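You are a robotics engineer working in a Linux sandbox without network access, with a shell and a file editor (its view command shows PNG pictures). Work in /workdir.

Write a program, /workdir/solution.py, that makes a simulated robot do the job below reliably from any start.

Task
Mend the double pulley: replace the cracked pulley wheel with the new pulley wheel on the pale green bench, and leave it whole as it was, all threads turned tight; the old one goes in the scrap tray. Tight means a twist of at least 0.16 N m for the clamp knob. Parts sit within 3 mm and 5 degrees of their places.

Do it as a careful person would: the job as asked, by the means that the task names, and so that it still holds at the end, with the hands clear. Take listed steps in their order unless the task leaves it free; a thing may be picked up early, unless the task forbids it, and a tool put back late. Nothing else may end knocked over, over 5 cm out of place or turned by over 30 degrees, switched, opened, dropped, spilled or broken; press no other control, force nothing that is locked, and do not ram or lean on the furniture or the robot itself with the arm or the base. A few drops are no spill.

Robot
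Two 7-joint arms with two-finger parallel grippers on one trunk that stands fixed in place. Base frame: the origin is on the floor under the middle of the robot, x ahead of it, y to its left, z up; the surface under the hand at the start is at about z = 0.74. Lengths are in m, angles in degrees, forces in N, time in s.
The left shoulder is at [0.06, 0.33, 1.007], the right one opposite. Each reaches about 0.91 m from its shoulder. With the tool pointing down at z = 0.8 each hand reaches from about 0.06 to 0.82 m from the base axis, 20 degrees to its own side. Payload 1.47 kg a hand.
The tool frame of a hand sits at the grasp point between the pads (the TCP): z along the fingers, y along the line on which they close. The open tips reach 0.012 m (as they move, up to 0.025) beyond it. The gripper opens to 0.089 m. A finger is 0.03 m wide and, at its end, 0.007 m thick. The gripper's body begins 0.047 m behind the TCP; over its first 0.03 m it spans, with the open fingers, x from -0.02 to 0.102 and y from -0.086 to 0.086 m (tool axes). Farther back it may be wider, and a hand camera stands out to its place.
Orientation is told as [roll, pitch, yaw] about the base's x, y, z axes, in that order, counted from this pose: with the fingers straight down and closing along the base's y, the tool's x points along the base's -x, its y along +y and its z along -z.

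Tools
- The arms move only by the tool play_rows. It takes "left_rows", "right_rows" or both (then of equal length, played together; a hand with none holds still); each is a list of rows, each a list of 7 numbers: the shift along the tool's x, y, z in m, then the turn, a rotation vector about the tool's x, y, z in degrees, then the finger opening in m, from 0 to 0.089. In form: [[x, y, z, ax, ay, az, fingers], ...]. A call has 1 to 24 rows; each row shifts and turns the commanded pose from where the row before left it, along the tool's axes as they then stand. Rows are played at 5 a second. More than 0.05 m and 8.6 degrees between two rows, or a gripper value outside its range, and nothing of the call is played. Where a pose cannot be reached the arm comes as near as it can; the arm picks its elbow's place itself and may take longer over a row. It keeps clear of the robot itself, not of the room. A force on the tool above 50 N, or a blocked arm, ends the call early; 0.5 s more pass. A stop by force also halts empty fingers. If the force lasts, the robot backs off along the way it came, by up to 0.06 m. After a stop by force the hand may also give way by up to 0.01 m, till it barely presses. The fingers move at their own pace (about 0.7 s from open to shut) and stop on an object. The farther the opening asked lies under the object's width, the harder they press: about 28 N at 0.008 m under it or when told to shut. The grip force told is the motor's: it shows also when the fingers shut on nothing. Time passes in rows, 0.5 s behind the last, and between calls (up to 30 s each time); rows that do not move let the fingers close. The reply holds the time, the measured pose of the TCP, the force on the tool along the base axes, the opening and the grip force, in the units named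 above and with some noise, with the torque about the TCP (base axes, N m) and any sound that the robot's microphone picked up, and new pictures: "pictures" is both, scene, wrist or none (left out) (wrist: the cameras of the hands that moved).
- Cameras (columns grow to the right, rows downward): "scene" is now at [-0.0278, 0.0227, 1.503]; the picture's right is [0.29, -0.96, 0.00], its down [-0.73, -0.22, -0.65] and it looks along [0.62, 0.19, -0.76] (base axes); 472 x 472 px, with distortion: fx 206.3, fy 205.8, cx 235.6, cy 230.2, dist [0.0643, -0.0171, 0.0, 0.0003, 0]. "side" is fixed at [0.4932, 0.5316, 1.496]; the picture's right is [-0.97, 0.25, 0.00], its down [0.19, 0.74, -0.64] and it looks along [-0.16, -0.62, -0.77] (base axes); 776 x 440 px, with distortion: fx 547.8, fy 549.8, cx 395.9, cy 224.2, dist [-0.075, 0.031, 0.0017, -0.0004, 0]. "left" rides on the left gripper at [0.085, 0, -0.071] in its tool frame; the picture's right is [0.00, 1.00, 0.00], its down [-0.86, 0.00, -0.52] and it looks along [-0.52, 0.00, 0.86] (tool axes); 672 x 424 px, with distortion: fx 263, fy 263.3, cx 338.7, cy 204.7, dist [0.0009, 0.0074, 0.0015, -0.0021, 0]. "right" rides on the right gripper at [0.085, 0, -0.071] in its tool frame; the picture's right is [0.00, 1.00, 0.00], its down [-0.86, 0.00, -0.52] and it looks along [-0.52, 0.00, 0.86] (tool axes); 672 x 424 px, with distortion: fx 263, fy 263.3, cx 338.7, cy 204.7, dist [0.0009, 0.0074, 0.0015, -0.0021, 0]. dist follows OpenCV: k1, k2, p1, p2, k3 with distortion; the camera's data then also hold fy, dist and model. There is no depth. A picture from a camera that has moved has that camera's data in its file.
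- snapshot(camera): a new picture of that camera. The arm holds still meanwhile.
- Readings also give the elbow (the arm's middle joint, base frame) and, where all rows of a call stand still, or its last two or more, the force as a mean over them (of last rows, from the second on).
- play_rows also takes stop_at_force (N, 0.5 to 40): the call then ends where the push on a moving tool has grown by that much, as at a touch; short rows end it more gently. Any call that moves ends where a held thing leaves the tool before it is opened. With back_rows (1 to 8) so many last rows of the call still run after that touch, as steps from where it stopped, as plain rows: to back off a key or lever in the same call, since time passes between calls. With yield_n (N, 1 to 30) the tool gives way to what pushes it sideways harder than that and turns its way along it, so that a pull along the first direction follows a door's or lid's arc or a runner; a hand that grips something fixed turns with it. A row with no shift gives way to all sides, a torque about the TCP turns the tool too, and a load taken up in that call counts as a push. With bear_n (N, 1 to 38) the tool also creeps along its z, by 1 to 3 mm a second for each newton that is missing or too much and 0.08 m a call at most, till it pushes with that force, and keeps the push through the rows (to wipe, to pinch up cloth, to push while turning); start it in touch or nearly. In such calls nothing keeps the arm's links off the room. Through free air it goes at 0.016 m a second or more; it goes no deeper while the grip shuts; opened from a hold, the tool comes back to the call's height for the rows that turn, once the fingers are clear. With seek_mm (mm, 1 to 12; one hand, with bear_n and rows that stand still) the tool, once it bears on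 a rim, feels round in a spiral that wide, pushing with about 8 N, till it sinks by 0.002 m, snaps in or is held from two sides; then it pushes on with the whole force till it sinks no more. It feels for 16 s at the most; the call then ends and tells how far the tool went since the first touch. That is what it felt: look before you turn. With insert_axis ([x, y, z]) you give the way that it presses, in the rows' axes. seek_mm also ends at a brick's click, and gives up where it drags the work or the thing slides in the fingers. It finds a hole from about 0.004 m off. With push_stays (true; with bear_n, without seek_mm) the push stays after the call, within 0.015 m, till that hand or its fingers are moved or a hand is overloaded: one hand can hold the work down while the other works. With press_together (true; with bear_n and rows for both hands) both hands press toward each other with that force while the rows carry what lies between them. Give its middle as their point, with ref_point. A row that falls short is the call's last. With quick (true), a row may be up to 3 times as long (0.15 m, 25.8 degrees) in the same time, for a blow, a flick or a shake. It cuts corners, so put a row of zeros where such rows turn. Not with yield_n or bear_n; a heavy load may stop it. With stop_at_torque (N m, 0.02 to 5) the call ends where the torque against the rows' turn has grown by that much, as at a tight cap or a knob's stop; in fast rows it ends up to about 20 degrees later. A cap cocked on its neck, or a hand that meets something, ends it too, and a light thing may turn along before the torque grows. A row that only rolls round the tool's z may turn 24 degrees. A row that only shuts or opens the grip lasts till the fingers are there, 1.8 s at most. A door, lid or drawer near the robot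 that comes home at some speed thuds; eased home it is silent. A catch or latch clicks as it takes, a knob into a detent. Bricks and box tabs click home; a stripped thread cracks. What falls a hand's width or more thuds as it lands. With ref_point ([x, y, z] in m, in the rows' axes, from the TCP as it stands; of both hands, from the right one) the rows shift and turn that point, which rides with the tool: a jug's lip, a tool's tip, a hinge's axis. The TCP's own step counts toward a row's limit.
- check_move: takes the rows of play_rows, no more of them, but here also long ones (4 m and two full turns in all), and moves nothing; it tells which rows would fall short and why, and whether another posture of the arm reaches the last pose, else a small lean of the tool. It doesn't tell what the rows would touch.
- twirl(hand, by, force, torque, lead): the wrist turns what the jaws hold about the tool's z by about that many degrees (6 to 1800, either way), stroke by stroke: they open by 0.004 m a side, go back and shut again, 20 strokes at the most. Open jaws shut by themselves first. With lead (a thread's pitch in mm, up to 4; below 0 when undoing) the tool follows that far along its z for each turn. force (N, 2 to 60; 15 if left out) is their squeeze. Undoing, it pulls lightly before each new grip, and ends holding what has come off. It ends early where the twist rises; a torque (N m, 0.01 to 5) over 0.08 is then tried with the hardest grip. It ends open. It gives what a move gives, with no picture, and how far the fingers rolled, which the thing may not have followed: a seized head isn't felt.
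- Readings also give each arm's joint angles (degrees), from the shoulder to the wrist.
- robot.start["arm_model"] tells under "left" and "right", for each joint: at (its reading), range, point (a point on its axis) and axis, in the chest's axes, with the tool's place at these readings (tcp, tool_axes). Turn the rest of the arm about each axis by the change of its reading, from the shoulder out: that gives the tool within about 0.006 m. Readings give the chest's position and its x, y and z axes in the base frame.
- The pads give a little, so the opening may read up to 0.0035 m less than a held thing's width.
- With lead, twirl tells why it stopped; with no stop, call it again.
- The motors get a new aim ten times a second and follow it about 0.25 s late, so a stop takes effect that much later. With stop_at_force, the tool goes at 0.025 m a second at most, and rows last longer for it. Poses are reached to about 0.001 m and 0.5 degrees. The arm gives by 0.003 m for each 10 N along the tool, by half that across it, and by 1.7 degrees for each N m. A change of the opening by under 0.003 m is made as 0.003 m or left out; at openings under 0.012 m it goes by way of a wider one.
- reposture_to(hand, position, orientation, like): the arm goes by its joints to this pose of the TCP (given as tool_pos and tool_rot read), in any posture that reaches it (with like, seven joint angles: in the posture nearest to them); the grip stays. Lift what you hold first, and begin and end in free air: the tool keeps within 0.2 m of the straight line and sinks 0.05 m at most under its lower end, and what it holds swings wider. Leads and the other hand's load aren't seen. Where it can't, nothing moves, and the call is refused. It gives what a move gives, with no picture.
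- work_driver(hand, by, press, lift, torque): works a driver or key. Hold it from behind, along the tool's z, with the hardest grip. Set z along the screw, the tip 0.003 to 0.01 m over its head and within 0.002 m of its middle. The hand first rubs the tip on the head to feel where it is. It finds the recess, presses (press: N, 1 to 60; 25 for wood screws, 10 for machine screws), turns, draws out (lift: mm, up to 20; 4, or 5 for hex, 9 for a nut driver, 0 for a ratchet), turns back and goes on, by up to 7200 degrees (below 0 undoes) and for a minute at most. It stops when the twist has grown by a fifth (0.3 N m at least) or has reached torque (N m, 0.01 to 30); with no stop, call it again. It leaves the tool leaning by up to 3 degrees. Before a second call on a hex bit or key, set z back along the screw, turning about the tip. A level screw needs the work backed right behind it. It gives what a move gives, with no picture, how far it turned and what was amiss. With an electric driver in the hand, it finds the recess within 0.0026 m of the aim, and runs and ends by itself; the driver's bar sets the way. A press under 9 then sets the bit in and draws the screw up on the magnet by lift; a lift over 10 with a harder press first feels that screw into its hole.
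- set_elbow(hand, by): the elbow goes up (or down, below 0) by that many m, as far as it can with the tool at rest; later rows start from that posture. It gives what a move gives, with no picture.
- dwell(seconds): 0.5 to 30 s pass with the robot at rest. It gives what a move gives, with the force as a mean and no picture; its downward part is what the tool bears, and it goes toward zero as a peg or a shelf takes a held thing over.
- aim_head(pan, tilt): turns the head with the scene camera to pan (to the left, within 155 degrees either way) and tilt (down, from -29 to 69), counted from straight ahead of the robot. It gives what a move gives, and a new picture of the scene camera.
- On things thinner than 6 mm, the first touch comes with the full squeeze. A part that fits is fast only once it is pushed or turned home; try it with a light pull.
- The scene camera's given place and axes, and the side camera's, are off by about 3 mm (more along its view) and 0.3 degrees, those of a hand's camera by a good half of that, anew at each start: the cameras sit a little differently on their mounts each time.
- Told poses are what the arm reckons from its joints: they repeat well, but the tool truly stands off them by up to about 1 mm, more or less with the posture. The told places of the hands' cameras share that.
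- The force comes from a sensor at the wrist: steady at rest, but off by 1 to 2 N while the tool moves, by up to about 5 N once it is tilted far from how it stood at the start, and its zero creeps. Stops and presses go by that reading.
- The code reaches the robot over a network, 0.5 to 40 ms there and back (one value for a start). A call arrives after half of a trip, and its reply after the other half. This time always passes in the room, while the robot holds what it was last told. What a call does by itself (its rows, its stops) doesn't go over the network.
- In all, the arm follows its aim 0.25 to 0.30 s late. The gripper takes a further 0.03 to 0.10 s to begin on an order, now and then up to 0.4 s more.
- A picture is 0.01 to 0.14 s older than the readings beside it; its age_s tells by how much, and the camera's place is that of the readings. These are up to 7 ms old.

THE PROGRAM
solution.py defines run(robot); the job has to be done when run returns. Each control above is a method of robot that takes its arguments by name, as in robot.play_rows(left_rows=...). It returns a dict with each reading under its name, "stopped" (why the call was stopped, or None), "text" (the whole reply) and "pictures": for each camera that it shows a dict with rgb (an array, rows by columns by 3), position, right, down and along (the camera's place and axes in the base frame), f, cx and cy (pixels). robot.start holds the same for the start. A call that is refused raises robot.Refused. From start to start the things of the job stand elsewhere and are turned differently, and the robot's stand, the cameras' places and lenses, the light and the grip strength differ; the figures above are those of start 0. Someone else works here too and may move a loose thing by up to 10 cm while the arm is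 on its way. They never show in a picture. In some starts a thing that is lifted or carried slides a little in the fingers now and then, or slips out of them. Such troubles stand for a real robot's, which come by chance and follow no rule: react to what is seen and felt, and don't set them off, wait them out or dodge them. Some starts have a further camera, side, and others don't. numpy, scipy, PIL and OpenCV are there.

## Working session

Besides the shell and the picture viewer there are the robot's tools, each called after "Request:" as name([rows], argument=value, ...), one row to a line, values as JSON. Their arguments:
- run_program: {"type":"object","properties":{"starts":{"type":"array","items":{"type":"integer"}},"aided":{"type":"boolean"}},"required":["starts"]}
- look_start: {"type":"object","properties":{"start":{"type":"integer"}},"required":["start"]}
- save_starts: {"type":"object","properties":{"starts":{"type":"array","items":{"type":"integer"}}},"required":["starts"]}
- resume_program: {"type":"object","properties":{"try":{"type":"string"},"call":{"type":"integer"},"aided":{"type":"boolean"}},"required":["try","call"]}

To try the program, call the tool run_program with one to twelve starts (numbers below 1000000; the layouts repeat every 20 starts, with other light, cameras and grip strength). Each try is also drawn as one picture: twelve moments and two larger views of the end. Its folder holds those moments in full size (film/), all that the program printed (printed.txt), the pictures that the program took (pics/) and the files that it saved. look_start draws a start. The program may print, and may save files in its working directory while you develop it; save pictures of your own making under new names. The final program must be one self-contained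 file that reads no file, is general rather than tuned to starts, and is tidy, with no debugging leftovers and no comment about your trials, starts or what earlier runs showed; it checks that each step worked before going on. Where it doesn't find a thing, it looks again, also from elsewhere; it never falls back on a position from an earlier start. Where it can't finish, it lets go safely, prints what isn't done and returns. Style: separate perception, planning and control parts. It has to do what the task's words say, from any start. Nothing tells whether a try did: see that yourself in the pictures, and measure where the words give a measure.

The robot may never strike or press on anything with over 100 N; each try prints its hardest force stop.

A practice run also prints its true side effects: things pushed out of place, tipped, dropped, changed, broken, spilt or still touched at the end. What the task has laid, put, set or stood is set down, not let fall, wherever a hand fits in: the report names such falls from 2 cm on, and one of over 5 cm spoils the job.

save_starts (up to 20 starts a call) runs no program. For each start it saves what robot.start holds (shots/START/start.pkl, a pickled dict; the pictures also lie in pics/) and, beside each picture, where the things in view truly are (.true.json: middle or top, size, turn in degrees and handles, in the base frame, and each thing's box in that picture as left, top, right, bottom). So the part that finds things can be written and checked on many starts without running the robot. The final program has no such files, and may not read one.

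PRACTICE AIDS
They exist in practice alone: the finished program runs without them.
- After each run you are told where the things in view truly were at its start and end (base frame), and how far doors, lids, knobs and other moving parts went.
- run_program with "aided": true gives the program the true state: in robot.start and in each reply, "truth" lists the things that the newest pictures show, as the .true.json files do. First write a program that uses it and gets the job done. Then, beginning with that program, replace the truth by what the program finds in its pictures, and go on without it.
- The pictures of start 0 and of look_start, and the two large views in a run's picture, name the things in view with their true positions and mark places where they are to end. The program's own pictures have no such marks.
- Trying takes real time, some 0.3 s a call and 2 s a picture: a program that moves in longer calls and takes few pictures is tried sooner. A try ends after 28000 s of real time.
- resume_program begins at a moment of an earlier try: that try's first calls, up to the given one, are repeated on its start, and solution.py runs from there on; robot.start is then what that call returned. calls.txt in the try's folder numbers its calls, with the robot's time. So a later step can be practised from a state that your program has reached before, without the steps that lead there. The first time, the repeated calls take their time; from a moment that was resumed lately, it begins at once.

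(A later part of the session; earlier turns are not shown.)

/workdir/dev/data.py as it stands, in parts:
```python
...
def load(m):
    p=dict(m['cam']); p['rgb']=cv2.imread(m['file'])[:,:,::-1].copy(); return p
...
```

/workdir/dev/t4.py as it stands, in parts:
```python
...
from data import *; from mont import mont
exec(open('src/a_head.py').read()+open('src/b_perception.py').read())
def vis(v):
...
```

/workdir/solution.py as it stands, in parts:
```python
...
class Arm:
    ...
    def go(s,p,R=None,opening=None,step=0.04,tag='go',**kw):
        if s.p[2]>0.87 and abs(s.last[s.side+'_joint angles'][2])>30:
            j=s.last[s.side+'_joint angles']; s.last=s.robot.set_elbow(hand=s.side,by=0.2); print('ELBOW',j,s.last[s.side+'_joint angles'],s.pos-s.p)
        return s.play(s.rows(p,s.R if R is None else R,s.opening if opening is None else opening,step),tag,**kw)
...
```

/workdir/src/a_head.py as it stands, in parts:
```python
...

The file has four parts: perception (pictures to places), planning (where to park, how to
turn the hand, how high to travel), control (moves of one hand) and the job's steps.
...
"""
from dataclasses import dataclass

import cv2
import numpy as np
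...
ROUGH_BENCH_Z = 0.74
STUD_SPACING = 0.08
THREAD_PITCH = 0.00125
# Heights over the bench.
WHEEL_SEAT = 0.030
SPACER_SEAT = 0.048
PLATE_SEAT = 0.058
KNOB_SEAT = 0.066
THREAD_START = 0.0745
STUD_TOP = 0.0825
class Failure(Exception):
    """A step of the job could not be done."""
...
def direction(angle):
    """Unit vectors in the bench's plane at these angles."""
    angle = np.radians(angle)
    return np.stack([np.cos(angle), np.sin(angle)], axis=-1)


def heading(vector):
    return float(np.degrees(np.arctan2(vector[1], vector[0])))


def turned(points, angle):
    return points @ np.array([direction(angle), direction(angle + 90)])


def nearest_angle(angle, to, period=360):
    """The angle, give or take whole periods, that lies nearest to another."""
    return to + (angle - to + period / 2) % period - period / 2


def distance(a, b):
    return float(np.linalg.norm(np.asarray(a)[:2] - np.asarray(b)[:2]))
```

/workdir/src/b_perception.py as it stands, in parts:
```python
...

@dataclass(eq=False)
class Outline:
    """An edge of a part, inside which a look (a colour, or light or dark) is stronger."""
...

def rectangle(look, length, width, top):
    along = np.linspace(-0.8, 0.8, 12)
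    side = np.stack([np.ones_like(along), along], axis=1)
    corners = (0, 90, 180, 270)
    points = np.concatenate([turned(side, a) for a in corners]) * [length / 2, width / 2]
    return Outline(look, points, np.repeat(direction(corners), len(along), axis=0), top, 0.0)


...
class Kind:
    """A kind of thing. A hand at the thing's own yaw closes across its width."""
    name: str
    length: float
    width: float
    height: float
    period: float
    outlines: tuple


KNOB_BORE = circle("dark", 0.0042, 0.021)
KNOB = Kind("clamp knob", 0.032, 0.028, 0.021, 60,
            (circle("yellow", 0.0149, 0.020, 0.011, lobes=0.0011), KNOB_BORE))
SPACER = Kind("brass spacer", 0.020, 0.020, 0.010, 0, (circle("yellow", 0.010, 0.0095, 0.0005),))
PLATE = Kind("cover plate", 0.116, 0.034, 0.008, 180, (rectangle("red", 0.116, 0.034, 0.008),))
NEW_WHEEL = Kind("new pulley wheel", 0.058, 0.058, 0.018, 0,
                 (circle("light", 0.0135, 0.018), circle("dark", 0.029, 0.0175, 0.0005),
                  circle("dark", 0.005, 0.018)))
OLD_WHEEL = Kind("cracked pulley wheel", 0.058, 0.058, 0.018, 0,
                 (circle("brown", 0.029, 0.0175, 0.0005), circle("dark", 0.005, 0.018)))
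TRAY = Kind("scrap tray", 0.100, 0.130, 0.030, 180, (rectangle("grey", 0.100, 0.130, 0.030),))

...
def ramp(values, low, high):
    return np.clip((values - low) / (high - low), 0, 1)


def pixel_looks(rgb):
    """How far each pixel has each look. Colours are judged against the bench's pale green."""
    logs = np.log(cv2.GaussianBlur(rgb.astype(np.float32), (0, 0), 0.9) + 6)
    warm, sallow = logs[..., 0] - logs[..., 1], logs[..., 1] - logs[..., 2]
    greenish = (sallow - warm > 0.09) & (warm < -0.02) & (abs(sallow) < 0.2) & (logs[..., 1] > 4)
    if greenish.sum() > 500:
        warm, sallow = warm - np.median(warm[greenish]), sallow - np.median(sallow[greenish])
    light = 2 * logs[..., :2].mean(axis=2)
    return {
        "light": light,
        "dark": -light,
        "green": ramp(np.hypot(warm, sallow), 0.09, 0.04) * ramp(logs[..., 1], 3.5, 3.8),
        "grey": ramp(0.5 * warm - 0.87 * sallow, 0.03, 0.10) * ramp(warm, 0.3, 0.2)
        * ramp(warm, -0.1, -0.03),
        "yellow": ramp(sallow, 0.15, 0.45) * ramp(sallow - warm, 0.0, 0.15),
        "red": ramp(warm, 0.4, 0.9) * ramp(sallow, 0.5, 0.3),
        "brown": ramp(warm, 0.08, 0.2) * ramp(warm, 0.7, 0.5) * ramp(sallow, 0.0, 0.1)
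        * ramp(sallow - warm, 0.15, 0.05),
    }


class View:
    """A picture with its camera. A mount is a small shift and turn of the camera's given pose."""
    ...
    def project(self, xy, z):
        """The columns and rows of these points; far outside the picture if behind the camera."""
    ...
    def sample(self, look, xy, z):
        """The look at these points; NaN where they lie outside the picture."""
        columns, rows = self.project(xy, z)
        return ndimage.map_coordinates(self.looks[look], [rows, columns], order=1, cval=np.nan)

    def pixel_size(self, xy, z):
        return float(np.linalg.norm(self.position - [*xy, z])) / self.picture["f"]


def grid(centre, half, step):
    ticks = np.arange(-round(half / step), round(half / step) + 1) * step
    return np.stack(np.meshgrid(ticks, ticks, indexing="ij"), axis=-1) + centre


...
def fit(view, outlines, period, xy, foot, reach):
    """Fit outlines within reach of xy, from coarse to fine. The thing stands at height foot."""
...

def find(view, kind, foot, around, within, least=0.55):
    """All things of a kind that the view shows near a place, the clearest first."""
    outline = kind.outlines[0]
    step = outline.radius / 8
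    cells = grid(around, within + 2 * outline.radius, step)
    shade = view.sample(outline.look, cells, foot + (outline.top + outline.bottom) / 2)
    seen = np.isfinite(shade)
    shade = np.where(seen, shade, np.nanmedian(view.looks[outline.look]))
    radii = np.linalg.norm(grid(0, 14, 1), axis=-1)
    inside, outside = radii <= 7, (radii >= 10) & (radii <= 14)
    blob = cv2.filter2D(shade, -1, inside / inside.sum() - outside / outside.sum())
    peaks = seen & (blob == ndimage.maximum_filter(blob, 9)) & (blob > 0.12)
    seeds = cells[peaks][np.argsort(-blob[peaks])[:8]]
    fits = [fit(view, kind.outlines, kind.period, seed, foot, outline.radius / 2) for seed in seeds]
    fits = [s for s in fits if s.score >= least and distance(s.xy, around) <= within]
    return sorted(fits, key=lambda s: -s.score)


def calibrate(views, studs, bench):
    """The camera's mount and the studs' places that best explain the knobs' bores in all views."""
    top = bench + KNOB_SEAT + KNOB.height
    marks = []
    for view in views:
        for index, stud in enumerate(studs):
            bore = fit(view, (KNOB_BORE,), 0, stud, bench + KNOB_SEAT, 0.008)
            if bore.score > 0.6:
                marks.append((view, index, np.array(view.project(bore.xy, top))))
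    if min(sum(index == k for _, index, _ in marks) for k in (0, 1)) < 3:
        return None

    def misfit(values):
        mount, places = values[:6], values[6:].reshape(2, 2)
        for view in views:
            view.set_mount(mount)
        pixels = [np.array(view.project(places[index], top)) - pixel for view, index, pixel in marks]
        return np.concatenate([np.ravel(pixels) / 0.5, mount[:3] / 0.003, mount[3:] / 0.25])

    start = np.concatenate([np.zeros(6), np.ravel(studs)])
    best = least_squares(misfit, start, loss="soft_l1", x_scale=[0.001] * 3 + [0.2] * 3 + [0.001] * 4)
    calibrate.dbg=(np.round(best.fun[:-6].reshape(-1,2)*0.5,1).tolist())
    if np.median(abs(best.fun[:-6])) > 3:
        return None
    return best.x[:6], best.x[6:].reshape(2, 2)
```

View /workdir/dev/a.png

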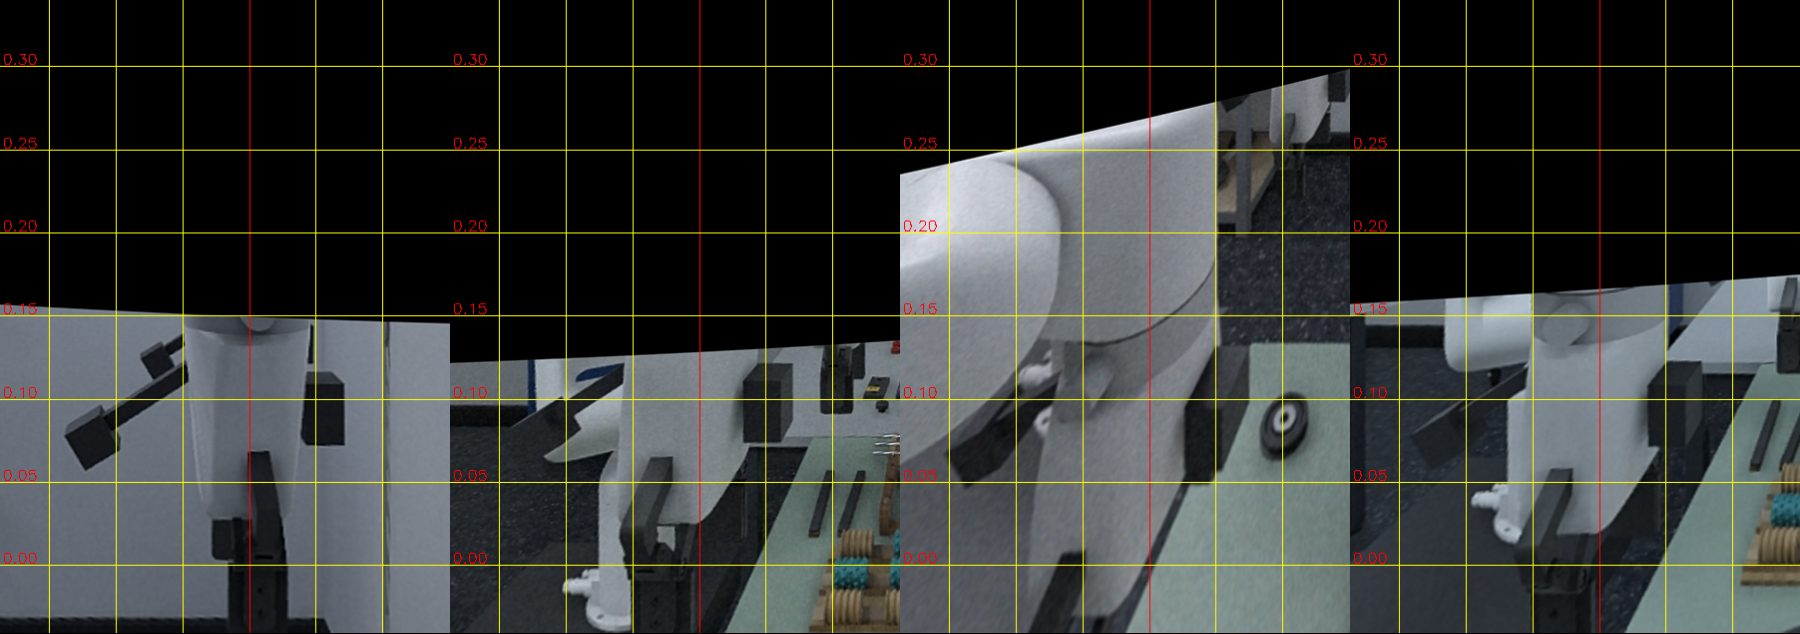

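```bash
cd /workdir && python - <<'E'
import re
p='src/b_perception.py'; s=open(p).read()
s=s.replace('''def rectangle(look, length, width, top):''','''def rectangle(look, length, width, top, bottom):''').replace('len(along), axis=0), top, 0.0)','len(along), axis=0), top, bottom)')
s=s.replace('rectangle("red", 0.116, 0.034, 0.008),','rectangle("red", 0.116, 0.034, 0.008, 0.0),').replace('rectangle("grey", 0.100, 0.130, 0.030),','rectangle("grey", 0.100, 0.130, 0.030, 0.005),')
s=s.replace('''    if greenish.sum() > 500:
        warm, sallow = warm - np.median(warm[greenish]), sallow - np.median(sallow[greenish])
    light = 2 * logs[..., :2].mean(axis=2)
''','''    bench = greenish if greenish.sum() > 500 else ~greenish
    warm, sallow, light = (v - np.median(v[bench]) for v in (warm, sallow, logs[..., :2].sum(axis=2)))
''').replace('''ramp(logs[..., 1], 3.5, 3.8),''','''ramp(light, -1.6, -1.2) * greenish.any(),''')
s=s.replace('''    bench = greenish if greenish.sum() > 500 else ~greenish
    warm, sallow, light = (v - np.median(v[bench]) for v in (warm, sallow, logs[..., :2].sum(axis=2)))
''','''    tones = np.stack([warm, sallow, logs[..., 0] + logs[..., 1]])
    bench = np.median(tones[:, greenish], axis=1) if greenish.sum() > 2000 else USUAL_BENCH_TONES
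    warm, sallow, light = tones - np.reshape(bench, (3, 1, 1))
''').replace(" * greenish.any(),",",")
s=s.replace('''@dataclass(eq=False)
class Outline:''','''USUAL_BENCH_TONES = (-0.12, 0.04, 9.5)
BENCH_MIDDLE, BENCH_RADIUS = np.array([0.5, 0.05]), 0.5


@dataclass(eq=False)
class Outline:''')
s=s.replace('''    def pixel_size(self''','''    def shows_bench(self, xy, z):
        """Which points are seen as bare bench. A hand's body fills the picture's last rows."""
        rows = self.project(xy, z)[1]
        return (self.sample("green", xy, z) > 0.5) & (rows < 0.87 * len(self.looks["green"]))

    def slant(self, xy, z):
        """How far from straight down the camera sees this point."""
        return heading([self.position[2] - z, distance(self.position, xy)])

    def pixel_size(self''')
s=s.replace('''            if bore.score > 0.6:''','''            if bore.score > 0.6 and 22 < view.slant(stud, top) < 50:''')
s=s.replace("    calibrate.dbg=(np.round(best.fun[:-6].reshape(-1,2)*0.5,1).tolist())\n","")
s=s.replace('''def calibrate(''','''def find_studs(view, bench):
    """The pulley's two studs: a pair of knobs with the red plate between them."""
    knobs = find(view, KNOB, bench + KNOB_SEAT, BENCH_MIDDLE, BENCH_RADIUS)
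    for first, second in combinations(knobs, 2):
        studs = np.array([first.xy, second.xy])
        red = view.sample("red", grid(studs.mean(axis=0), 0.006, 0.003), bench + KNOB_SEAT)
        if abs(distance(*studs) - STUD_SPACING) < 0.01 and red.mean() > 0.6:
            return studs
    return None


def cracked_side(views, studs, bench):
    """Which stud carries the cracked wheel: its rim is worn brown, the sound one's is black."""
    angles = heading(studs[1] - studs[0]) + np.r_[70:111:5, 250:291:5]
    top = bench + WHEEL_SEAT + OLD_WHEEL.height
    brown = [np.nanmean([view.sample("brown", rim, top) - view.sample("grey", rim, top) for view in views])
             for rim in (stud + 0.025 * direction(angles) for stud in studs)]
    return int(np.argmax(brown)) if abs(brown[0] - brown[1]) > 0.3 else None


def calibrate(''')
s=s.replace('''    period: float
    outlines: tuple
''','''    period: float
    least_score: float
    outlines: tuple
''').replace('0.021, 60,','0.021, 60, 0.8,').replace('0.010, 0, (circle','0.010, 0, 0.7,\n              (circle').replace('0.008, 180, (rect','0.008, 180, 0.55,\n             (rect').replace('''"new pulley wheel", 0.058, 0.058, 0.018, 0,''','''"new pulley wheel", 0.058, 0.058, 0.018, 0, 0.7,''').replace('''"cracked pulley wheel", 0.058, 0.058, 0.018, 0,''','''"cracked pulley wheel", 0.058, 0.058, 0.018, 0, 0.62,''').replace('0.030, 180, (rect','0.030, 180, 0.58,\n            (rect')
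s=s.replace('within, least=0.55):','within):').replace('s.score >= least and','s.score >= kind.least_score and')
open(p,'w').write(s)
p='src/a_head.py'; s=open(p).read()
s=s.replace('from dataclasses import dataclass\n','from dataclasses import dataclass\nfrom itertools import combinations\n')
open(p,'w').write(s)
E
cat > src/c_planning.py <<'E'
# ======================================================================================
# Planning
# ======================================================================================

WIDE_OPEN = 0.089
BOARD_SIZE = (0.23, 0.09, 0.02)
PULLEY_BLOCKS = (BOARD_SIZE, (0.22, 0.04, 0.04), (0.14, 0.06, 0.048), (0.116, 0.034, 0.087))
CARD_SLOPE, CARD_HEIGHT = 1.5, 0.28


@dataclass(eq=False)
class Thing:
    """A part or the tray: where it was last known, and the height of its foot over the bench."""
    kind: Kind
    xy: np.ndarray
    yaw: float = 0.0
    foot: float = 0.0
    on_stud: bool = False


def tip_depth(opening):
    """How far the fingertips reach below the grasp point."""
    return float(np.interp(opening, [0.025, 0.045, 0.058, 0.07, 0.089],
                           [0.025, 0.0233, 0.0214, 0.0187, 0.0122]))


def grip_height(kind):
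    """The grasp point's height over the foot of a held part. A knob is held by its head."""
    return tip_depth(kind.width) + (0.008 if kind is KNOB else 0.001)


def free_opening(kind):
    """An opening that passes round the part with room to spare."""
    return kind.width + 0.016


class Reach:
    """Where an arm gets to with its fingers pointing down."""

    def __init__(self, side):
        self.sense = 1 if side == "left" else -1
        self.shoulder = np.array([0.06, 0.33 * self.sense])
        self.rest = np.array([0.33, 0.42 * self.sense])
        self.work_yaw = 180 - 90 * self.sense

    @staticmethod
    def radius(z):
        return np.sqrt(0.649 ** 2 - (z - 0.76) ** 2) + 0.055

    def covers(self, xy):
        away = np.linalg.norm(xy - self.shoulder, axis=-1)
        return (away > 0.2) & (away < self.radius(0.88))

    def pulled_in(self, xy, z):
        return self.shoulder + (xy - self.shoulder) * min(1, self.radius(z) / distance(xy, self.shoulder))

    def middle_yaw(self, xy):
        """The yaw at which the wrist is in the middle of its range."""
        return heading(xy - self.shoulder) + 180

    def yaws(self, xy, yaw=0.0, period=0):
        """The yaws within the wrist's range that equal the given one, give or take periods."""
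        period = period or 10
        yaws = yaw % period + np.arange(-360, 720, period)
        return yaws[abs(yaws - self.middle_yaw(xy)) <= 160]

    def nearest_yaw(self, xy, wanted, yaw=0.0, period=0):
        yaws = self.yaws(xy, yaw, period)
        return float(yaws[np.argmin(abs(yaws - wanted))])

    def forward_yaw(self, xy):
        return self.nearest_yaw(xy, 180 - 180 * self.sense)


def hand_shape(opening, load=None):
    """The hand at yaw 0 as layers: a height over the grasp point, and points that cover it there."""
    def slab(back, front, inner, outer):
        ahead = np.linspace(back, front, int((front - back) / 0.01) + 2)
        aside = np.linspace(inner, outer, int((outer - inner) / 0.01) + 2)
        return np.array([(x, sign * y) for x in ahead for y in aside for sign in (-1, 1)])

    half = opening / 2
    layers = [(-tip_depth(opening), slab(-0.015, 0.015, half, half + 0.011)),
              (0.010, slab(-0.018, 0.018, half, half + 0.028)),
              (0.028, slab(-0.018, 0.018, half, half + 0.044)),
              (0.047, slab(-0.110, 0.025, 0.0, 0.025)),
              (0.072, slab(-0.045, 0.057, 0.0, 0.045))]
    if load:
        kind = load.kind
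        layers.append((-grip_height(kind), slab(-kind.length / 2, kind.length / 2, 0.0, kind.width / 2)))
    return layers


class Workspace:
    """A map of the bench: where it is bare, where the things are, and how high the rest may be."""
    STEP = 0.004

    def __init__(self):
        self.cells = grid(BENCH_MIDDLE, 0.6, self.STEP)
        self.bare = np.zeros(self.cells.shape[:2], bool)
        self.explained = self.bare.copy()
        self.bench = ROUGH_BENCH_Z
        self.studs = None
        self.things = []

    def add_view(self, view):
        patches, count = ndimage.label(ndimage.binary_opening(view.shows_bench(self.cells, self.bench)))
        sizes = np.bincount(patches.ravel(), minlength=count + 1) * self.STEP ** 2
        self.bare |= (patches > 0) & (sizes[patches] > 0.003)

    def covered(self, xy, yaw, length, width, rounding=0.0):
        local = abs(turned(self.cells - xy, -yaw)) - [length / 2 - rounding, width / 2 - rounding]
        return np.linalg.norm(np.maximum(local, 0), axis=-1) <= rounding

    def on_pulley(self, xy):
        local = abs(turned(xy - self.studs.mean(axis=0), -heading(self.studs[1] - self.studs[0])))
        return bool(np.all(local < np.array(BOARD_SIZE[:2]) / 2))

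    def heights(self, without=None):
        """Heights over the bench. What is neither bare nor known is taken for a leaning card."""
        blocks = [(t.xy, t.yaw, t.kind.length, t.kind.width, 0.0 if t.kind.period == 180 else t.kind.width / 2,
                   0.0 if t is without else t.foot + t.kind.height) for t in self.things]
        if self.studs is not None:
            blocks += [(self.studs.mean(axis=0), heading(self.studs[1] - self.studs[0]), length, width, 0.0, height)
                       for length, width, height in PULLEY_BLOCKS]
        known = np.zeros(self.bare.shape)
        for xy, yaw, length, width, rounding, height in blocks:
            known = np.maximum(known, height * self.covered(xy, yaw, length, width, rounding))
            self.explained |= self.covered(xy, yaw, length + 0.036, width + 0.036, rounding + 0.018)
        strange = ~(self.bare | self.explained) & (self.bare.cumsum(axis=0) > 0)
        rows = np.arange(len(strange))[:, None]
        depth = (rows - np.maximum.accumulate(np.where(strange, 0, rows), axis=0)) * self.STEP
        cards = np.minimum(depth * CARD_SLOPE, CARD_HEIGHT)
        cards[strange & (rows > (rows * self.bare).max())] = CARD_HEIGHT
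        return np.maximum(known, ndimage.grey_opening(cards, size=(1, 5)))

    def lookup(self, values, xy):
        index = np.moveaxis((xy - self.cells[0, 0]) / self.STEP, -1, 0)
        return ndimage.map_coordinates(values, index, order=1, mode="nearest")

    def best_yaw(self, reach, thing, wanted):
        """The yaw near the wanted one that leaves the hand most room as it grips the thing."""
        yaws = reach.yaws(thing.xy, thing.yaw if thing.kind.period else 0.0, thing.kind.period)
        heights = self.heights(without=thing)
        room = np.full(len(yaws), 0.015)
        for rise, points in hand_shape(free_opening(thing.kind)):
            free = heights < thing.foot + grip_height(thing.kind) + rise + 0.002
            gaps = (ndimage.distance_transform_edt(free) - ndimage.distance_transform_edt(~free)) * self.STEP
            room = np.minimum(room, [self.lookup(gaps, thing.xy + turned(points, yaw)).min() for yaw in yaws])
        return float(yaws[np.argmax(room - 2e-5 * abs(yaws - wanted))])

    def route(self, start, goal, opening, load):
        """The lowest way between two poses (x, y, yaw): its poses, and the height to keep."""
        start, goal = np.array(start), np.array(goal)
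        ways = [[start, goal]]
        ways += [[start, np.array([*corner, yaw]), goal] for yaw in (start[2], goal[2])
                 for corner in ((start[0], goal[1]), (goal[0], start[1]))]
        heights = ndimage.maximum_filter(self.heights(without=load), 5)
        shape = hand_shape(opening, load)

        def needed(way):
            poses = np.concatenate([np.linspace(a, b, 40) for a, b in zip(way, way[1:])])
            return max(self.lookup(heights, np.array([p[:2] + turned(points, p[2]) for p in poses])).max() - rise
                       for rise, points in shape)

        levels = [needed(way) for way in ways]
        best = 0 if levels[0] < max(0.13, min(levels) + 0.01) else int(np.argmin(levels))
        return ways[best][1:], self.bench + levels[best] + 0.02

    def free_spot(self, thing, near, reaches):
        """A roomy bare spot for a part lying along y, close to a place and within these reaches."""
        kind = thing.kind
        room = ndimage.distance_transform_edt(self.bare & (self.heights(without=thing) == 0)) * self.STEP
        room = ndimage.minimum_filter1d(room, int((kind.length - kind.width) / self.STEP) + 1, axis=1)
        room = (room - kind.width / 2) * np.all([reach.covers(self.cells) for reach in reaches], axis=0)
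        merit = np.minimum(room, 0.05) - 0.04 * np.linalg.norm(self.cells - near, axis=-1)
        best = np.unravel_index(np.where(room > 0.022, merit, -1).argmax(), merit.shape)
        if room[best] <= 0.022:
            raise Failure(f"no room on the bench for the {kind.name}")
        return self.cells[best].copy()


E
cat > src/d_control.py <<'E'
# ======================================================================================
# Control
# ======================================================================================

SIDE_STIFFNESS = 6700.0


def tool_axes(roll, pitch, yaw):
    return Rotation.from_euler("xyz", [roll, pitch, yaw], degrees=True).as_matrix() @ np.diag([-1, 1, -1])


class Hand:
    """One arm with its gripper and camera. Every move starts from the last reading."""

    def __init__(self, robot, side):
        self.robot, self.side = robot, side
        self.reach = Reach(side)
        self.reply = robot.start
        self.opening = WIDE_OPEN
        self.mount = np.zeros(6)
        self.load = None

    def read(self, name):
        return np.array(self.reply[f"{self.side}_{name}"], float)

    @property
    def xy(self):
        return self.read("tool_pos")[:2]

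    @property
    def z(self):
        return float(self.read("tool_pos")[2])

    @property
    def yaw(self):
        """The yaw, counted on through whole turns as the wrist's last joint goes."""
        wrist = self.reach.sense * self.read("joint angles")[6]
        return float(nearest_angle(self.read("tool_rot")[2], self.reach.middle_yaw(self.xy) + wrist))

    @property
    def width(self):
        return float(self.read("grip_width"))

    def play(self, steps, **options):
        """Play steps (a shift and a turn in the tool's axes each). True if a guard ended them."""
        rows = [[*map(float, step), self.opening] for step in steps]
        for first in range(0, len(rows), 24):
            self.reply = self.robot.play_rows(**{f"{self.side}_rows": rows[first:first + 24]}, **options)
            stopped = self.reply["stopped"]
            if stopped and self.load:
                self.reply = self.robot.dwell(seconds=0.5)
            if self.load and self.width < self.opening + 0.004:
                raise Slipped
            if stopped and not any(name.startswith("stop_at") for name in options):
                raise Failure(f"the {self.side} arm was stopped: {stopped}")
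            if stopped:
                return True
        return False

    def hold_still(self, rows=1, **options):
        self.play(np.zeros((rows, 6)), **options)

    def look(self):
        self.hold_still(pictures="wrist")
        return View(self.reply["pictures"][self.side], self.mount)

    def force(self):
        self.hold_still(3)
        return self.read("mean force")

    def twist(self):
        """The torque about the upright, as a mean of two readings at rest."""
        first = self.read("ft_torque")[2]
        self.hold_still()
        return float(first + self.read("ft_torque")[2]) / 2

    def set_opening(self, opening):
        if opening != self.opening:
            self.opening = opening
            self.hold_still(2)

    def grip(self, width):
        """Squeeze; true if the fingers have stopped on something of about this width."""
        self.set_opening(width - 0.012)
        return abs(self.width - width) < 0.005

    def release(self, opening):
        self.load = None
        self.set_opening(opening)

    def move(self, xy, z, yaw):
        """Go straight to a pose, fingers down, through free air."""
        shift, turn = np.array([*xy, z]) - self.read("tool_pos"), yaw - self.yaw
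        count = int(max(np.linalg.norm(shift) / 0.03, abs(turn) / 7.5)) + 1
        axes = [tool_axes(*self.read("tool_rot"))]
        axes += [tool_axes(0, 0, angle) for angle in np.linspace(self.yaw, yaw, count + 1)[1:]]
        self.play([[*(shift / count @ a), *Rotation.from_matrix(a.T @ b).as_rotvec(degrees=True)]
                   for a, b in zip(axes, axes[1:])])
        if np.linalg.norm([*xy, z] - self.read("tool_pos")) > 0.012 or abs(self.yaw - yaw) > 5:
            raise Failure(f"the {self.side} arm cannot reach {np.round([*xy, z], 2)}")

    def settle(self, xy, z, yaw):
        """Go to a pose and correct what is left of the error."""
        for _ in range(3):
            self.move(xy, z, yaw)
            if distance(self.xy, xy) < 0.0004:
                break

    def shift(self, by, step=0.01, **guard):
        """Shift the hand without turning it. True if the guard ended the move."""
        count = int(np.linalg.norm(by) / step) + 1
        along = np.array(by) / count @ tool_axes(*self.read("tool_rot"))
        return self.play([[*along, 0, 0, 0]] * count, **guard)

    def rise(self, z):
        if z > self.z + 0.001:
            self.shift([0, 0, z - self.z], 0.012)

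    def feel(self, z, force, step=0.002):
        """Go up or down to a height; true if a push of this force came first."""
        return self.shift([0, 0, z - self.z], step, stop_at_force=force)

    def turn(self, angle, pitch=0.0, step=22.5, **guard):
        """Turn about the fingers' axis, anticlockwise from above, following a thread's pitch."""
        count = int(np.ceil(abs(angle) / step)) or 1
        return self.play([[0, 0, -pitch * angle / 360 / count, 0, 0, -angle / count]] * count, **guard)

    def keep_elbow_up(self):
        if abs(self.read("joint angles")[2]) > 25:
            self.reply = self.robot.set_elbow(hand=self.side, by=0.2)


E
cat > src/e_job.py <<'E'
# ======================================================================================
# The job
# ======================================================================================

SURVEY_HEIGHT, LOOK_HEIGHT = 0.29, 0.15
SURVEY_PLACES = np.array([(0.42, 0.33), (0.42, 0.10), (0.42, -0.12),
                          (0.32, -0.20), (0.55, -0.10), (0.58, 0.12), (0.60, 0.38), (0.32, 0.20)])
SNUG_TWIST, ENOUGH_TWIST, WANTED_TWIST = 0.17, 0.22, 0.32
NUDGES = 0.0013 * np.array([(0, 0), (1, 0), (-1, 0), (0, 1), (0, -1), (2, 0), (-2, 0)])


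class Job:
    def __init__(self, robot):
        self.hands = [Hand(robot, "left"), Hand(robot, "right")]
        self.hand = self.fitter = self.hands[0]
        self.space = Workspace()
        self.start_views = [View(picture) for picture in robot.start["pictures"].values()]
        self.knobs = []
        self.plate = self.spacer = self.old_wheel = self.new_wheel = self.tray = None
        self.worn_stud = None
        self.grip_offset = 0.0

    # ---- getting about and looking ----

    def travel(self, xy, height, yaw):
        """Take the hand over everything in the way, to at least this height above a place."""
        hand = self.hand
        poses, z = self.space.route([*hand.xy, hand.yaw], [*xy, yaw], hand.width, hand.load)
        hand.rise(z)
        z = max(z, self.space.bench + height)
        for pose in poses:
            hand.move(hand.reach.pulled_in(pose[:2], z), z, pose[2])
        hand.keep_elbow_up()

    def retire(self, hand):
        """Lift a hand clear and take it to its own side."""
        z = self.space.bench + SURVEY_HEIGHT
        if hand.z < z - 0.05:
            self.travel(hand.reach.rest, LOOK_HEIGHT, hand.reach.work_yaw)
        hand.move(hand.reach.rest, max(z, hand.z), hand.reach.nearest_yaw(hand.reach.rest, hand.yaw))

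    def use(self, hand):
        if hand is not self.hand:
            self.retire(self.hand)
            self.hand = hand

    def hand_for(self, *places):
        """The hand that reaches all these places, or else the first of them."""
        for wanted in (places, places[:1]):
            for hand in (self.fitter, *self.hands):
                if all(hand.reach.covers(xy) for xy in wanted):
                    return hand
        raise Failure(f"neither arm reaches {np.round(places[0], 2)}")

    def look(self):
        view = self.hand.look()
        self.space.add_view(view)
        return view

    def sweep(self):
        """Views of the bench from one high place after another."""
        hand, z = self.hand, self.space.bench + SURVEY_HEIGHT
        places = [hand.reach.pulled_in(xy * [1, hand.reach.sense], z) for xy in SURVEY_PLACES]
        if hand.z < z - 0.05:
            self.travel(places[0], SURVEY_HEIGHT, hand.reach.forward_yaw(places[0]))
        if not hand.load:
            hand.set_opening(WIDE_OPEN)
        for xy in places:
            hand.move(xy, z, hand.reach.forward_yaw(xy))
            yield self.look()

    def sightings(self, view, kind, around=BENCH_MIDDLE, within=BENCH_RADIUS, thing=None):
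        """Loose things of a kind in a view, leaving out other things that are known to lie there."""
        others = [t for t in self.space.things if t is not thing and t.kind is not TRAY and not t.on_stud]
        return [s for s in find(view, kind, self.space.bench, around, within)
                if not self.space.on_pulley(s.xy)
                and (kind is TRAY or all(distance(s.xy, t.xy) > 0.015 for t in others))]

    def glimpse(self, thing, within=0.14):
        """Look for a loose thing near where it was; the nearest match, if any."""
        seen = self.sightings(self.look(), thing.kind, thing.xy, within, thing)
        return min(seen, key=lambda s: distance(s.xy, thing.xy), default=None)

    def search(self, thing):
        for view in self.sweep():
            for seen in self.sightings(view, thing.kind, thing=thing):
                return seen
        raise Failure(f"the {thing.kind.name} is not to be seen")

    def watch(self, thing, choose_yaw):
        """Go above a loose thing and look until two pictures show it in the same place."""
        before = None
        for _ in range(10):
            if before is None or distance(self.hand.xy, thing.xy) > 0.01:
                self.travel(thing.xy, LOOK_HEIGHT, choose_yaw())
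            seen = self.glimpse(thing)
            steady = seen and before and distance(seen.xy, before.xy) < 0.001 + 0.01 * thing.kind.width
            before, seen = seen, seen or self.search(thing)
            thing.xy, thing.yaw = seen.xy, seen.yaw
            if steady or not self.hand.reach.covers(thing.xy):
                return
        raise Failure(f"the {thing.kind.name} does not come to rest")

    def touch(self, xy, height, yaw, force=3):
        """Feel with shut fingers for a surface expected at this height; how much higher it is."""
        hand, z = self.hand, self.space.bench + height + tip_depth(0)
        self.travel(xy, height + 0.05, yaw)
        hand.set_opening(0.0)
        hand.settle(xy, z + 0.022, yaw)
        if not hand.feel(z - 0.015, force, step=0.0012):
            raise Failure("the fingers met nothing on the pulley")
        return hand.z - z

    def pulley_yaw(self):
        """The yaw at which the fingers close across the pulley."""
        studs, reach = self.space.studs, self.hand.reach
        return reach.nearest_yaw(studs.mean(axis=0), reach.work_yaw, heading(studs[1] - studs[0]), 180)

    # ---- taking and leaving parts ----

    def take(self, thing):
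        """Grip a part, on its stud or loose, and lift it."""
        for _ in range(5):
            self.use(self.hand_for(thing.xy))
            if self.take_from_stud(thing) if thing.on_stud else self.take_loose(thing):
                return
            self.hand.release(free_opening(thing.kind))
            self.hand.rise(self.space.bench + LOOK_HEIGHT)
            thing.on_stud, thing.foot = False, 0.0
        raise Failure(f"the {thing.kind.name} could not be gripped")

    def close_on(self, thing, lift_to):
        """Come down round a part, grip it and lift its foot to a height."""
        hand, kind = self.hand, thing.kind
        level = self.space.bench + grip_height(kind)
        hand.feel(level + thing.foot, 6, step=0.004)
        if hand.z > level + thing.foot + 0.003 or not hand.grip(kind.width):
            return False
        self.grip_offset = float((thing.xy - hand.xy) @ direction(hand.yaw))
        hand.load = thing
        return not hand.feel(level + lift_to, 25, step=0.005)

    def take_from_stud(self, thing):
        hand, kind, yaw = self.hand, thing.kind, self.pulley_yaw()
        if kind is KNOB:
            yaw = nearest_angle(thing.yaw, yaw, kind.period)
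        self.travel(thing.xy, 0.0, yaw)
        hand.set_opening(free_opening(kind))
        hand.settle(thing.xy, self.space.bench + thing.foot + kind.height + 0.03, yaw)
        return self.close_on(thing, STUD_TOP + 0.01)

    def take_loose(self, thing):
        hand, kind = self.hand, thing.kind
        self.watch(thing, lambda: self.space.best_yaw(hand.reach, thing, hand.reach.work_yaw))
        if not hand.reach.covers(thing.xy):
            return False
        yaw = self.space.best_yaw(hand.reach, thing, hand.yaw)
        hand.set_opening(free_opening(kind))
        if abs(yaw - hand.yaw) > 3:
            self.travel(thing.xy, LOOK_HEIGHT, yaw)
        hand.settle(thing.xy, self.space.bench + thing.foot + kind.height + 0.04, yaw)
        return bool(self.glimpse(thing, within=0.005)) and self.close_on(thing, thing.foot + 0.015)

    def set_down(self, thing, xy, yaw, foot=0.0):
        """Lower the held part until it stands and let go. False if something is in the way."""
        hand = self.hand
        z = self.space.bench + foot + grip_height(thing.kind)
        self.travel(xy, 0.0, yaw)
        hand.move(xy, z + 0.045, yaw)
        if hand.feel(z + 0.012, 5, step=0.004) or not hand.feel(z - 0.008, 3):
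            hand.rise(self.space.bench + LOOK_HEIGHT)
            return False
        thing.xy, thing.yaw, thing.foot, thing.on_stud = hand.xy, yaw, foot, False
        hand.release(free_opening(thing.kind) - 0.004)
        hand.rise(z + 0.05)
        return True

    def park(self, thing, near=None, for_hand=None):
        """Set the held part on a free spot. If that is taken, see where the loose things are now."""
        hand, space = self.hand, self.space
        near = space.studs.mean(axis=0) if near is None else near
        thing.xy = space.free_spot(thing, near, [hand.reach, (for_hand or self.fitter).reach])
        thing.yaw, thing.foot, thing.on_stud = 90.0, 0.0, False
        if self.set_down(thing, thing.xy, space.best_yaw(hand.reach, thing, hand.reach.work_yaw)):
            return True
        self.travel(hand.xy, SURVEY_HEIGHT - 0.05, hand.yaw)
        view = self.look()
        for other in space.things:
            if other is not thing and not other.on_stud:
                for seen in self.sightings(view, other.kind, other.xy, 0.12, other)[:1]:
                    other.xy, other.yaw = seen.xy, seen.yaw
        return False

    def put_in_tray(self, thing):
        hand, tray = self.hand, self.tray

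        def yaw():
            return hand.reach.nearest_yaw(tray.xy, hand.reach.work_yaw, tray.yaw, 180)

        if hand.reach.covers(tray.xy):
            self.watch(tray, yaw)
        return bool(hand.reach.covers(tray.xy)) and self.set_down(thing, tray.xy, yaw(), TRAY_FLOOR)

    def push_home(self, entry, seated):
        """Lower the held part over a stud, giving way sideways. True once it is well on."""
        hand = self.hand
        unloaded = hand.force()
        for force in (5, 7, 9, 9):
            before = hand.z
            hand.feel(seated - 0.002, force)
            if hand.z < seated + 0.002 or (hand.z > entry - 0.002 and hand.z > before - 0.0005):
                break
            aside = (hand.force() - unloaded)[:2] / SIDE_STIFFNESS
            hand.shift([*np.clip(aside, -0.001, 0.001), 0])
        return hand.z < entry - 0.004

    def put_on_stud(self, thing, xy, seat):
        hand, yaw = self.hand, self.pulley_yaw()
        level = self.space.bench + grip_height(thing.kind)
        aim = xy - self.grip_offset * direction(yaw)
        self.travel(aim, 0.0, yaw)
        thing.xy, thing.yaw, thing.foot, thing.on_stud = xy, yaw, seat, True
        for nudge in turned(NUDGES, yaw):
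            hand.settle(aim + nudge, level + STUD_TOP + 0.01, yaw)
            if self.push_home(level + STUD_TOP, level + seat):
                hand.release(free_opening(thing.kind))
                return True
            hand.rise(level + STUD_TOP + 0.01)
        return False

    def handle(self, thing, finish):
        """Take a part and finish with it. After a slip or a miss, grip it afresh and try again."""
        for _ in range(6):
            try:
                if self.hand.load is not thing:
                    self.take(thing)
                if finish(thing):
                    return
                if self.park(thing) and finish == self.park:
                    return
            except Slipped:
                self.after_slip(thing)
        raise Failure(f"the {thing.kind.name} could not be put in its place")

    def after_slip(self, thing):
        print(f"The {thing.kind.name} slipped out of the fingers.")
        hand = self.hand
        if not (thing.on_stud and distance(hand.xy, thing.xy) < 0.004):
            thing.xy, thing.foot, thing.on_stud = hand.xy, 0.0, False
        hand.load = None
        hand.rise(self.space.bench + LOOK_HEIGHT)

    # ---- the threads ----

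    def stroke_start(self, knob, undoing):
        """The yaw, on the knob's flats, from which a half turn stays within the wrist's range."""
        reach = self.hand.reach
        middle = reach.middle_yaw(knob.xy) - 30 * reach.sense
        return nearest_angle(knob.yaw, middle - 90 if undoing else middle + 90, KNOB.period)

    def grip_flats(self):
        """Grip a knob on its stud; if the fingers land on its corners, turn to the flats."""
        hand = self.hand
        for _ in range(3):
            if not hand.grip(KNOB.width):
                break
            if hand.width < KNOB.width + 0.0015:
                return
            hand.set_opening(free_opening(KNOB))
            hand.turn(25 * np.sign(hand.reach.middle_yaw(hand.xy) - hand.yaw))
        raise Failure("a clamp knob could not be gripped on its stud")

    def unscrew(self, knob):
        """Undo a knob by half turns until a light pull brings it off."""
        hand, level = self.hand, self.space.bench + grip_height(KNOB)
        yaw = self.stroke_start(knob, undoing=True)
        self.travel(knob.xy, 0.0, yaw)
        hand.set_opening(free_opening(KNOB))
        hand.settle(knob.xy, level + knob.foot + 0.018, yaw)
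        if hand.feel(level + knob.foot, 6, step=0.004):
            raise Failure("the fingers do not pass round a clamp knob")
        hand.settle(knob.xy, level + knob.foot, yaw)
        for stroke in range(1, 27):
            self.grip_flats()
            hand.turn(180, THREAD_PITCH)
            knob.yaw, knob.foot = hand.yaw, min(knob.foot + THREAD_PITCH / 2, THREAD_START)
            pull = stroke % 2 == 1 and knob.foot > THREAD_START - 0.002
            if pull and not hand.feel(level + STUD_TOP + 0.008, 7):
                hand.load = knob
                return
            hand.set_opening(free_opening(KNOB))
            if pull:
                hand.settle(knob.xy, level + knob.foot, hand.yaw)
            hand.turn(-180)
        raise Failure("a clamp knob does not come off")

    def tighten(self, idle_twist):
        """Turn the gripped knob on in small steps while it resists; the greatest twist felt."""
        hand = self.hand
        twists = [hand.twist() - idle_twist]
        while twists[-1] < WANTED_TWIST and hand.width < KNOB.width + 0.0015 and len(twists) < 16:
            if len(twists) > 2 and twists[-1] < 0.1:
                break
            hand.turn(-3 if twists[-1] < ENOUGH_TWIST else -2)
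            twists.append(hand.twist() - idle_twist)
        return max(twists)

    def screw_down(self, knob):
        """Run a knob that sits on its stud down the thread and turn it tight."""
        hand, level = self.hand, self.space.bench + grip_height(KNOB)
        twist = 0.0
        for stroke in range(24):
            yaw = self.stroke_start(knob, undoing=False)
            hand.turn(yaw - hand.yaw)
            if distance(hand.xy, knob.xy) > 0.0006 or abs(hand.z - level - knob.foot) > 0.001:
                hand.settle(knob.xy, level + knob.foot, yaw)
            idle_twist, was_firm = hand.twist(), twist >= ENOUGH_TWIST
            self.grip_flats()
            if stroke < 2:
                hand.shift([0, 0, -0.001])
            if was_firm or hand.turn(-180, THREAD_PITCH, step=12, stop_at_torque=SNUG_TWIST):
                twist = self.tighten(idle_twist)
            knob.foot = max(knob.foot - THREAD_PITCH * (yaw - hand.yaw) / 360, KNOB_SEAT)
            knob.yaw = hand.yaw
            hand.set_opening(free_opening(KNOB))
            if twist >= (ENOUGH_TWIST if was_firm else WANTED_TWIST):
                return twist
        return None

    # ---- the steps ----

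    def survey(self):
        """Map the bench and find the pulley, the new wheel and the tray."""
        space, views = self.space, list(self.start_views)
        for view in views:
            space.add_view(view)
        self.retire(self.hands[1])
        found = {NEW_WHEEL: [], TRAY: []}
        for count, view in enumerate(self.sweep(), 1):
            views.append(view)
            if space.studs is None:
                space.studs = find_studs(view, space.bench)
            while space.studs is not None and views:
                view = views.pop()
                for kind, seen in found.items():
                    seen += self.sightings(view, kind)
            if count >= 3 and all(any(s.score > 0.72 for s in seen) for seen in found.values()):
                break
        if space.studs is None or not all(found.values()):
            raise Failure("the pulley, the new wheel or the tray is not to be seen")
        best = {kind: max(seen, key=lambda s: s.score) for kind, seen in found.items()}
        self.new_wheel, self.tray = (Thing(kind, s.xy, s.yaw) for kind, s in best.items())
        space.things += [self.new_wheel, self.tray]

    def measure_pulley(self):
        """Feel the pulley's height, then place its studs and the hand's camera from close views."""
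        space = self.space
        self.fitter = hand = self.hand_for(*space.studs)
        self.use(hand)
        top = KNOB_SEAT + KNOB.height
        space.bench += self.touch(space.studs[0], top, self.pulley_yaw())
        hand.rise(space.bench + top + 0.04)
        hand.set_opening(0.07)
        middle = hand.reach.middle_yaw(space.studs[0]) - 30 * hand.reach.sense
        views = []
        for extra in (0.0, 0.02):
            for index, height, turn in ((0, 0.035, -90), (0, 0.1, -30), (0, 0.035, 0), (0, 0.035, 90),
                                        (1, 0.035, 90), (1, 0.1, 60), (1, 0.035, 0), (1, 0.035, -90)):
                hand.move(space.studs[index], space.bench + top + height + extra, middle + turn)
                views.append(self.look())
            solved = calibrate(views, space.studs, space.bench)
            worn = cracked_side(views, solved[1], space.bench) if solved else None
            if worn is not None:
                break
        else:
            raise Failure("the close views do not show the studs and the cracked wheel")
        hand.mount, space.studs = solved
        self.worn_stud = space.studs[worn]
        for stud in space.studs[::-1]:
            fits = [fit(view, KNOB.outlines, KNOB.period, stud, space.bench + KNOB_SEAT, 0.002) for view in views]
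            self.knobs.append(Thing(KNOB, stud, max(fits, key=lambda s: s.score).yaw, KNOB_SEAT, True))
        self.plate = Thing(PLATE, space.studs.mean(axis=0), self.pulley_yaw(), PLATE_SEAT, True)
        self.spacer = Thing(SPACER, self.worn_stud, 0.0, SPACER_SEAT, True)
        self.old_wheel = Thing(OLD_WHEEL, self.worn_stud, 0.0, WHEEL_SEAT, True)
        space.things += [*self.knobs, self.plate, self.spacer, self.old_wheel]

    def open_pulley(self):
        for knob in self.knobs:
            self.unscrew(knob)
            self.handle(knob, self.park)
        self.handle(self.plate, self.park)
        self.handle(self.spacer, self.park)

    def scrap_old_wheel(self):
        self.handle(self.old_wheel, self.put_in_tray)

    def fit_new_wheel(self):
        self.handle(self.new_wheel, lambda wheel: self.put_on_stud(wheel, self.worn_stud, WHEEL_SEAT))

    def close_pulley(self):
        middle = self.space.studs.mean(axis=0)
        self.handle(self.spacer, lambda spacer: self.put_on_stud(spacer, self.worn_stud, SPACER_SEAT))
        self.handle(self.plate, lambda plate: self.put_on_stud(plate, middle, PLATE_SEAT))
        if not any(abs(self.touch(middle, KNOB_SEAT, self.pulley_yaw(), force)) < 0.002 for force in (3, 15)):
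            raise Failure("the cover plate does not lie on the spacers")

    def fit_knobs(self):
        for knob, stud in zip(self.knobs, self.space.studs[::-1]):
            self.handle(knob, lambda thing: self.put_on_stud(thing, stud, THREAD_START))
            twist = self.screw_down(knob)
            proud = self.touch(stud, KNOB_SEAT + KNOB.height, self.pulley_yaw())
            if twist is None or abs(proud) > 0.002:
                raise Failure("a clamp knob does not go down tight")
            print(f"A clamp knob is down and tight, at {twist:.2f} N m.")

    def clear_hands(self):
        """Set down what is still held, and take the hand away."""
        if self.hand.load:
            self.park(self.hand.load)
        self.retire(self.hand)


def run(robot):
    job = Job(robot)
    steps = [("find the pulley, the new wheel and the tray", job.survey),
             ("measure the pulley", job.measure_pulley),
             ("take off the knobs, the plate and the spacer", job.open_pulley),
             ("lay the cracked wheel in the tray", job.scrap_old_wheel),
             ("fit the new wheel", job.fit_new_wheel),
             ("put back the spacer and the plate", job.close_pulley),
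             ("screw both knobs tight", job.fit_knobs)]
    try:
        while steps:
            steps[0][1]()
            steps.pop(0)
        print("The pulley is mended.")
    except (Failure, robot.Refused) as trouble:
        print(f"Stopped: {trouble}. Not done: {'; '.join(name for name, _ in steps)}.")
    try:
        job.clear_hands()
    except (Failure, Slipped, robot.Refused) as trouble:
        print(f"The hand could not be taken clear: {trouble}")
E
sed -i 's/^WHEEL_SEAT = 0.030/TRAY_FLOOR = 0.004\nWHEEL_SEAT = 0.030/' src/a_head.py
cat > dev/trace.py <<'E'


# ---------------- dev tracing (never in the final file) ----------------
import functools, traceback, time
np.set_printoptions(precision=4, suppress=True, linewidth=250)
def _fmt(v):
    if isinstance(v, Thing): return f"<{v.kind.name} {v.xy} y{v.yaw:.0f} f{v.foot:.4f} {'stud' if v.on_stud else ''}>"
    if isinstance(v, Sighting): return f"[{v.xy} y{v.yaw:.0f} s{v.score:.2f}]"
    if isinstance(v, (float, np.floating)): return f"{v:.4f}"
    if isinstance(v, (list, tuple)): return '(' + ','.join(map(_fmt, v)) + ')'
    if callable(v) or isinstance(v, (View, Reach, Hand, Job, Workspace)): return '.'
    if isinstance(v, Kind): return v.name
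    return str(v).replace('\n', '')
_depth = [0]; _job = [None]
def _wrap(f, name):
    @functools.wraps(f)
    def g(*a, **k):
        if a and isinstance(a[0], Job): _job[0] = a[0]
        print('#' + ' ' * _depth[0] + '>', name, _fmt(a), k or ''); _depth[0] += 1
        try: r = f(*a, **k)
        finally: _depth[0] -= 1
        if r is not None: print('#' + ' ' * _depth[0] + '<', name, _fmt(r))
        return r
    return g
for _n, _f in list(vars(Job).items()):
    if callable(_f) and _n not in ('__init__', 'look', 'sweep', 'pulley_yaw', 'hand_for', 'use', 'grip_flats', 'stroke_start', 'travel'): setattr(Job, _n, _wrap(_f, _n))
for _n in ('best_yaw', 'free_spot', 'route'): setattr(Workspace, _n, _wrap(getattr(Workspace, _n), _n))
for _n in ('calibrate', 'cracked_side', 'find_studs'): globals()[_n] = _wrap(globals()[_n], _n)
class _Spy:
    def __init__(s, robot): s._r = robot; s.n = 0; s.start = robot.start; s.Refused = robot.Refused
    def __getattr__(s, name):
        def call(**k):
            r = getattr(s._r, name)(**k); s.n += 1
            h = 'right' if 'right_rows' in k or k.get('hand') == 'right' or (name == 'dwell' and _job[0].hand.side == 'right') else 'left'
            o = {a: (len(b) if a.endswith('rows') else b) for a, b in k.items()}
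            if h + '_tool_pos' in r:
                print(s.n, name[:4], *[f'{a[-6:]}={b}' for a, b in o.items()], 't', r['t'], r[h + '_tool_pos'], r[h + '_tool_rot'], 'F', r.get(h + '_mean force') or r[h + '_force'], 'T', r[h + '_ft_torque'][2], 'w', r[h + '_grip_width'], 'J', [round(r[h + '_joint angles'][i]) for i in (2, 6)], 'STOP ' + r['stopped'][:100] if r['stopped'] else '', 'SHORT' if 'out of reach' in r['text'] else '')
            if r.get('truth') and r.get('pictures'):
                print('TRUTH', [(t['name'][:9], t['centre'], t['yaw'], t['tilt']) for t in r['truth'] if 'roller' not in t['name'] and 'yaw' in t and distance(t['centre'], r.get(h + '_tool_pos', [0, 0])) < 0.06])
            return r
        return call
def _map(name):
    sp = _job[0].space; H = sp.heights()
    im = cv2.applyColorMap(np.clip(H / .28 * 255, 0, 255).astype(np.uint8), cv2.COLORMAP_JET); im[H == 0] = 0; im[(H == 0) & sp.bare] = (90, 130, 90)
    cv2.imwrite(name, cv2.resize(im[::-1, ::-1], None, fx=2, fy=2, interpolation=0))
_run = run
def run(robot):
    try: _run(_Spy(robot))
    except Exception: print(traceback.format_exc())
    _map('map.png'); print('cpu', time.process_time())
    print(' ' * 3000 + '.')
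E
cat > dev/build.sh <<'E'
#!/bin/bash
# build.sh [extra files...]  -> solution.py
cd /workdir; cat src/[a-e]_*.py "$@" > solution.py; python -c "import solution" && wc -l solution.py
E
chmod +x dev/build.sh; dev/build.sh dev/trace.py
```

```text
1108 solution.py
```

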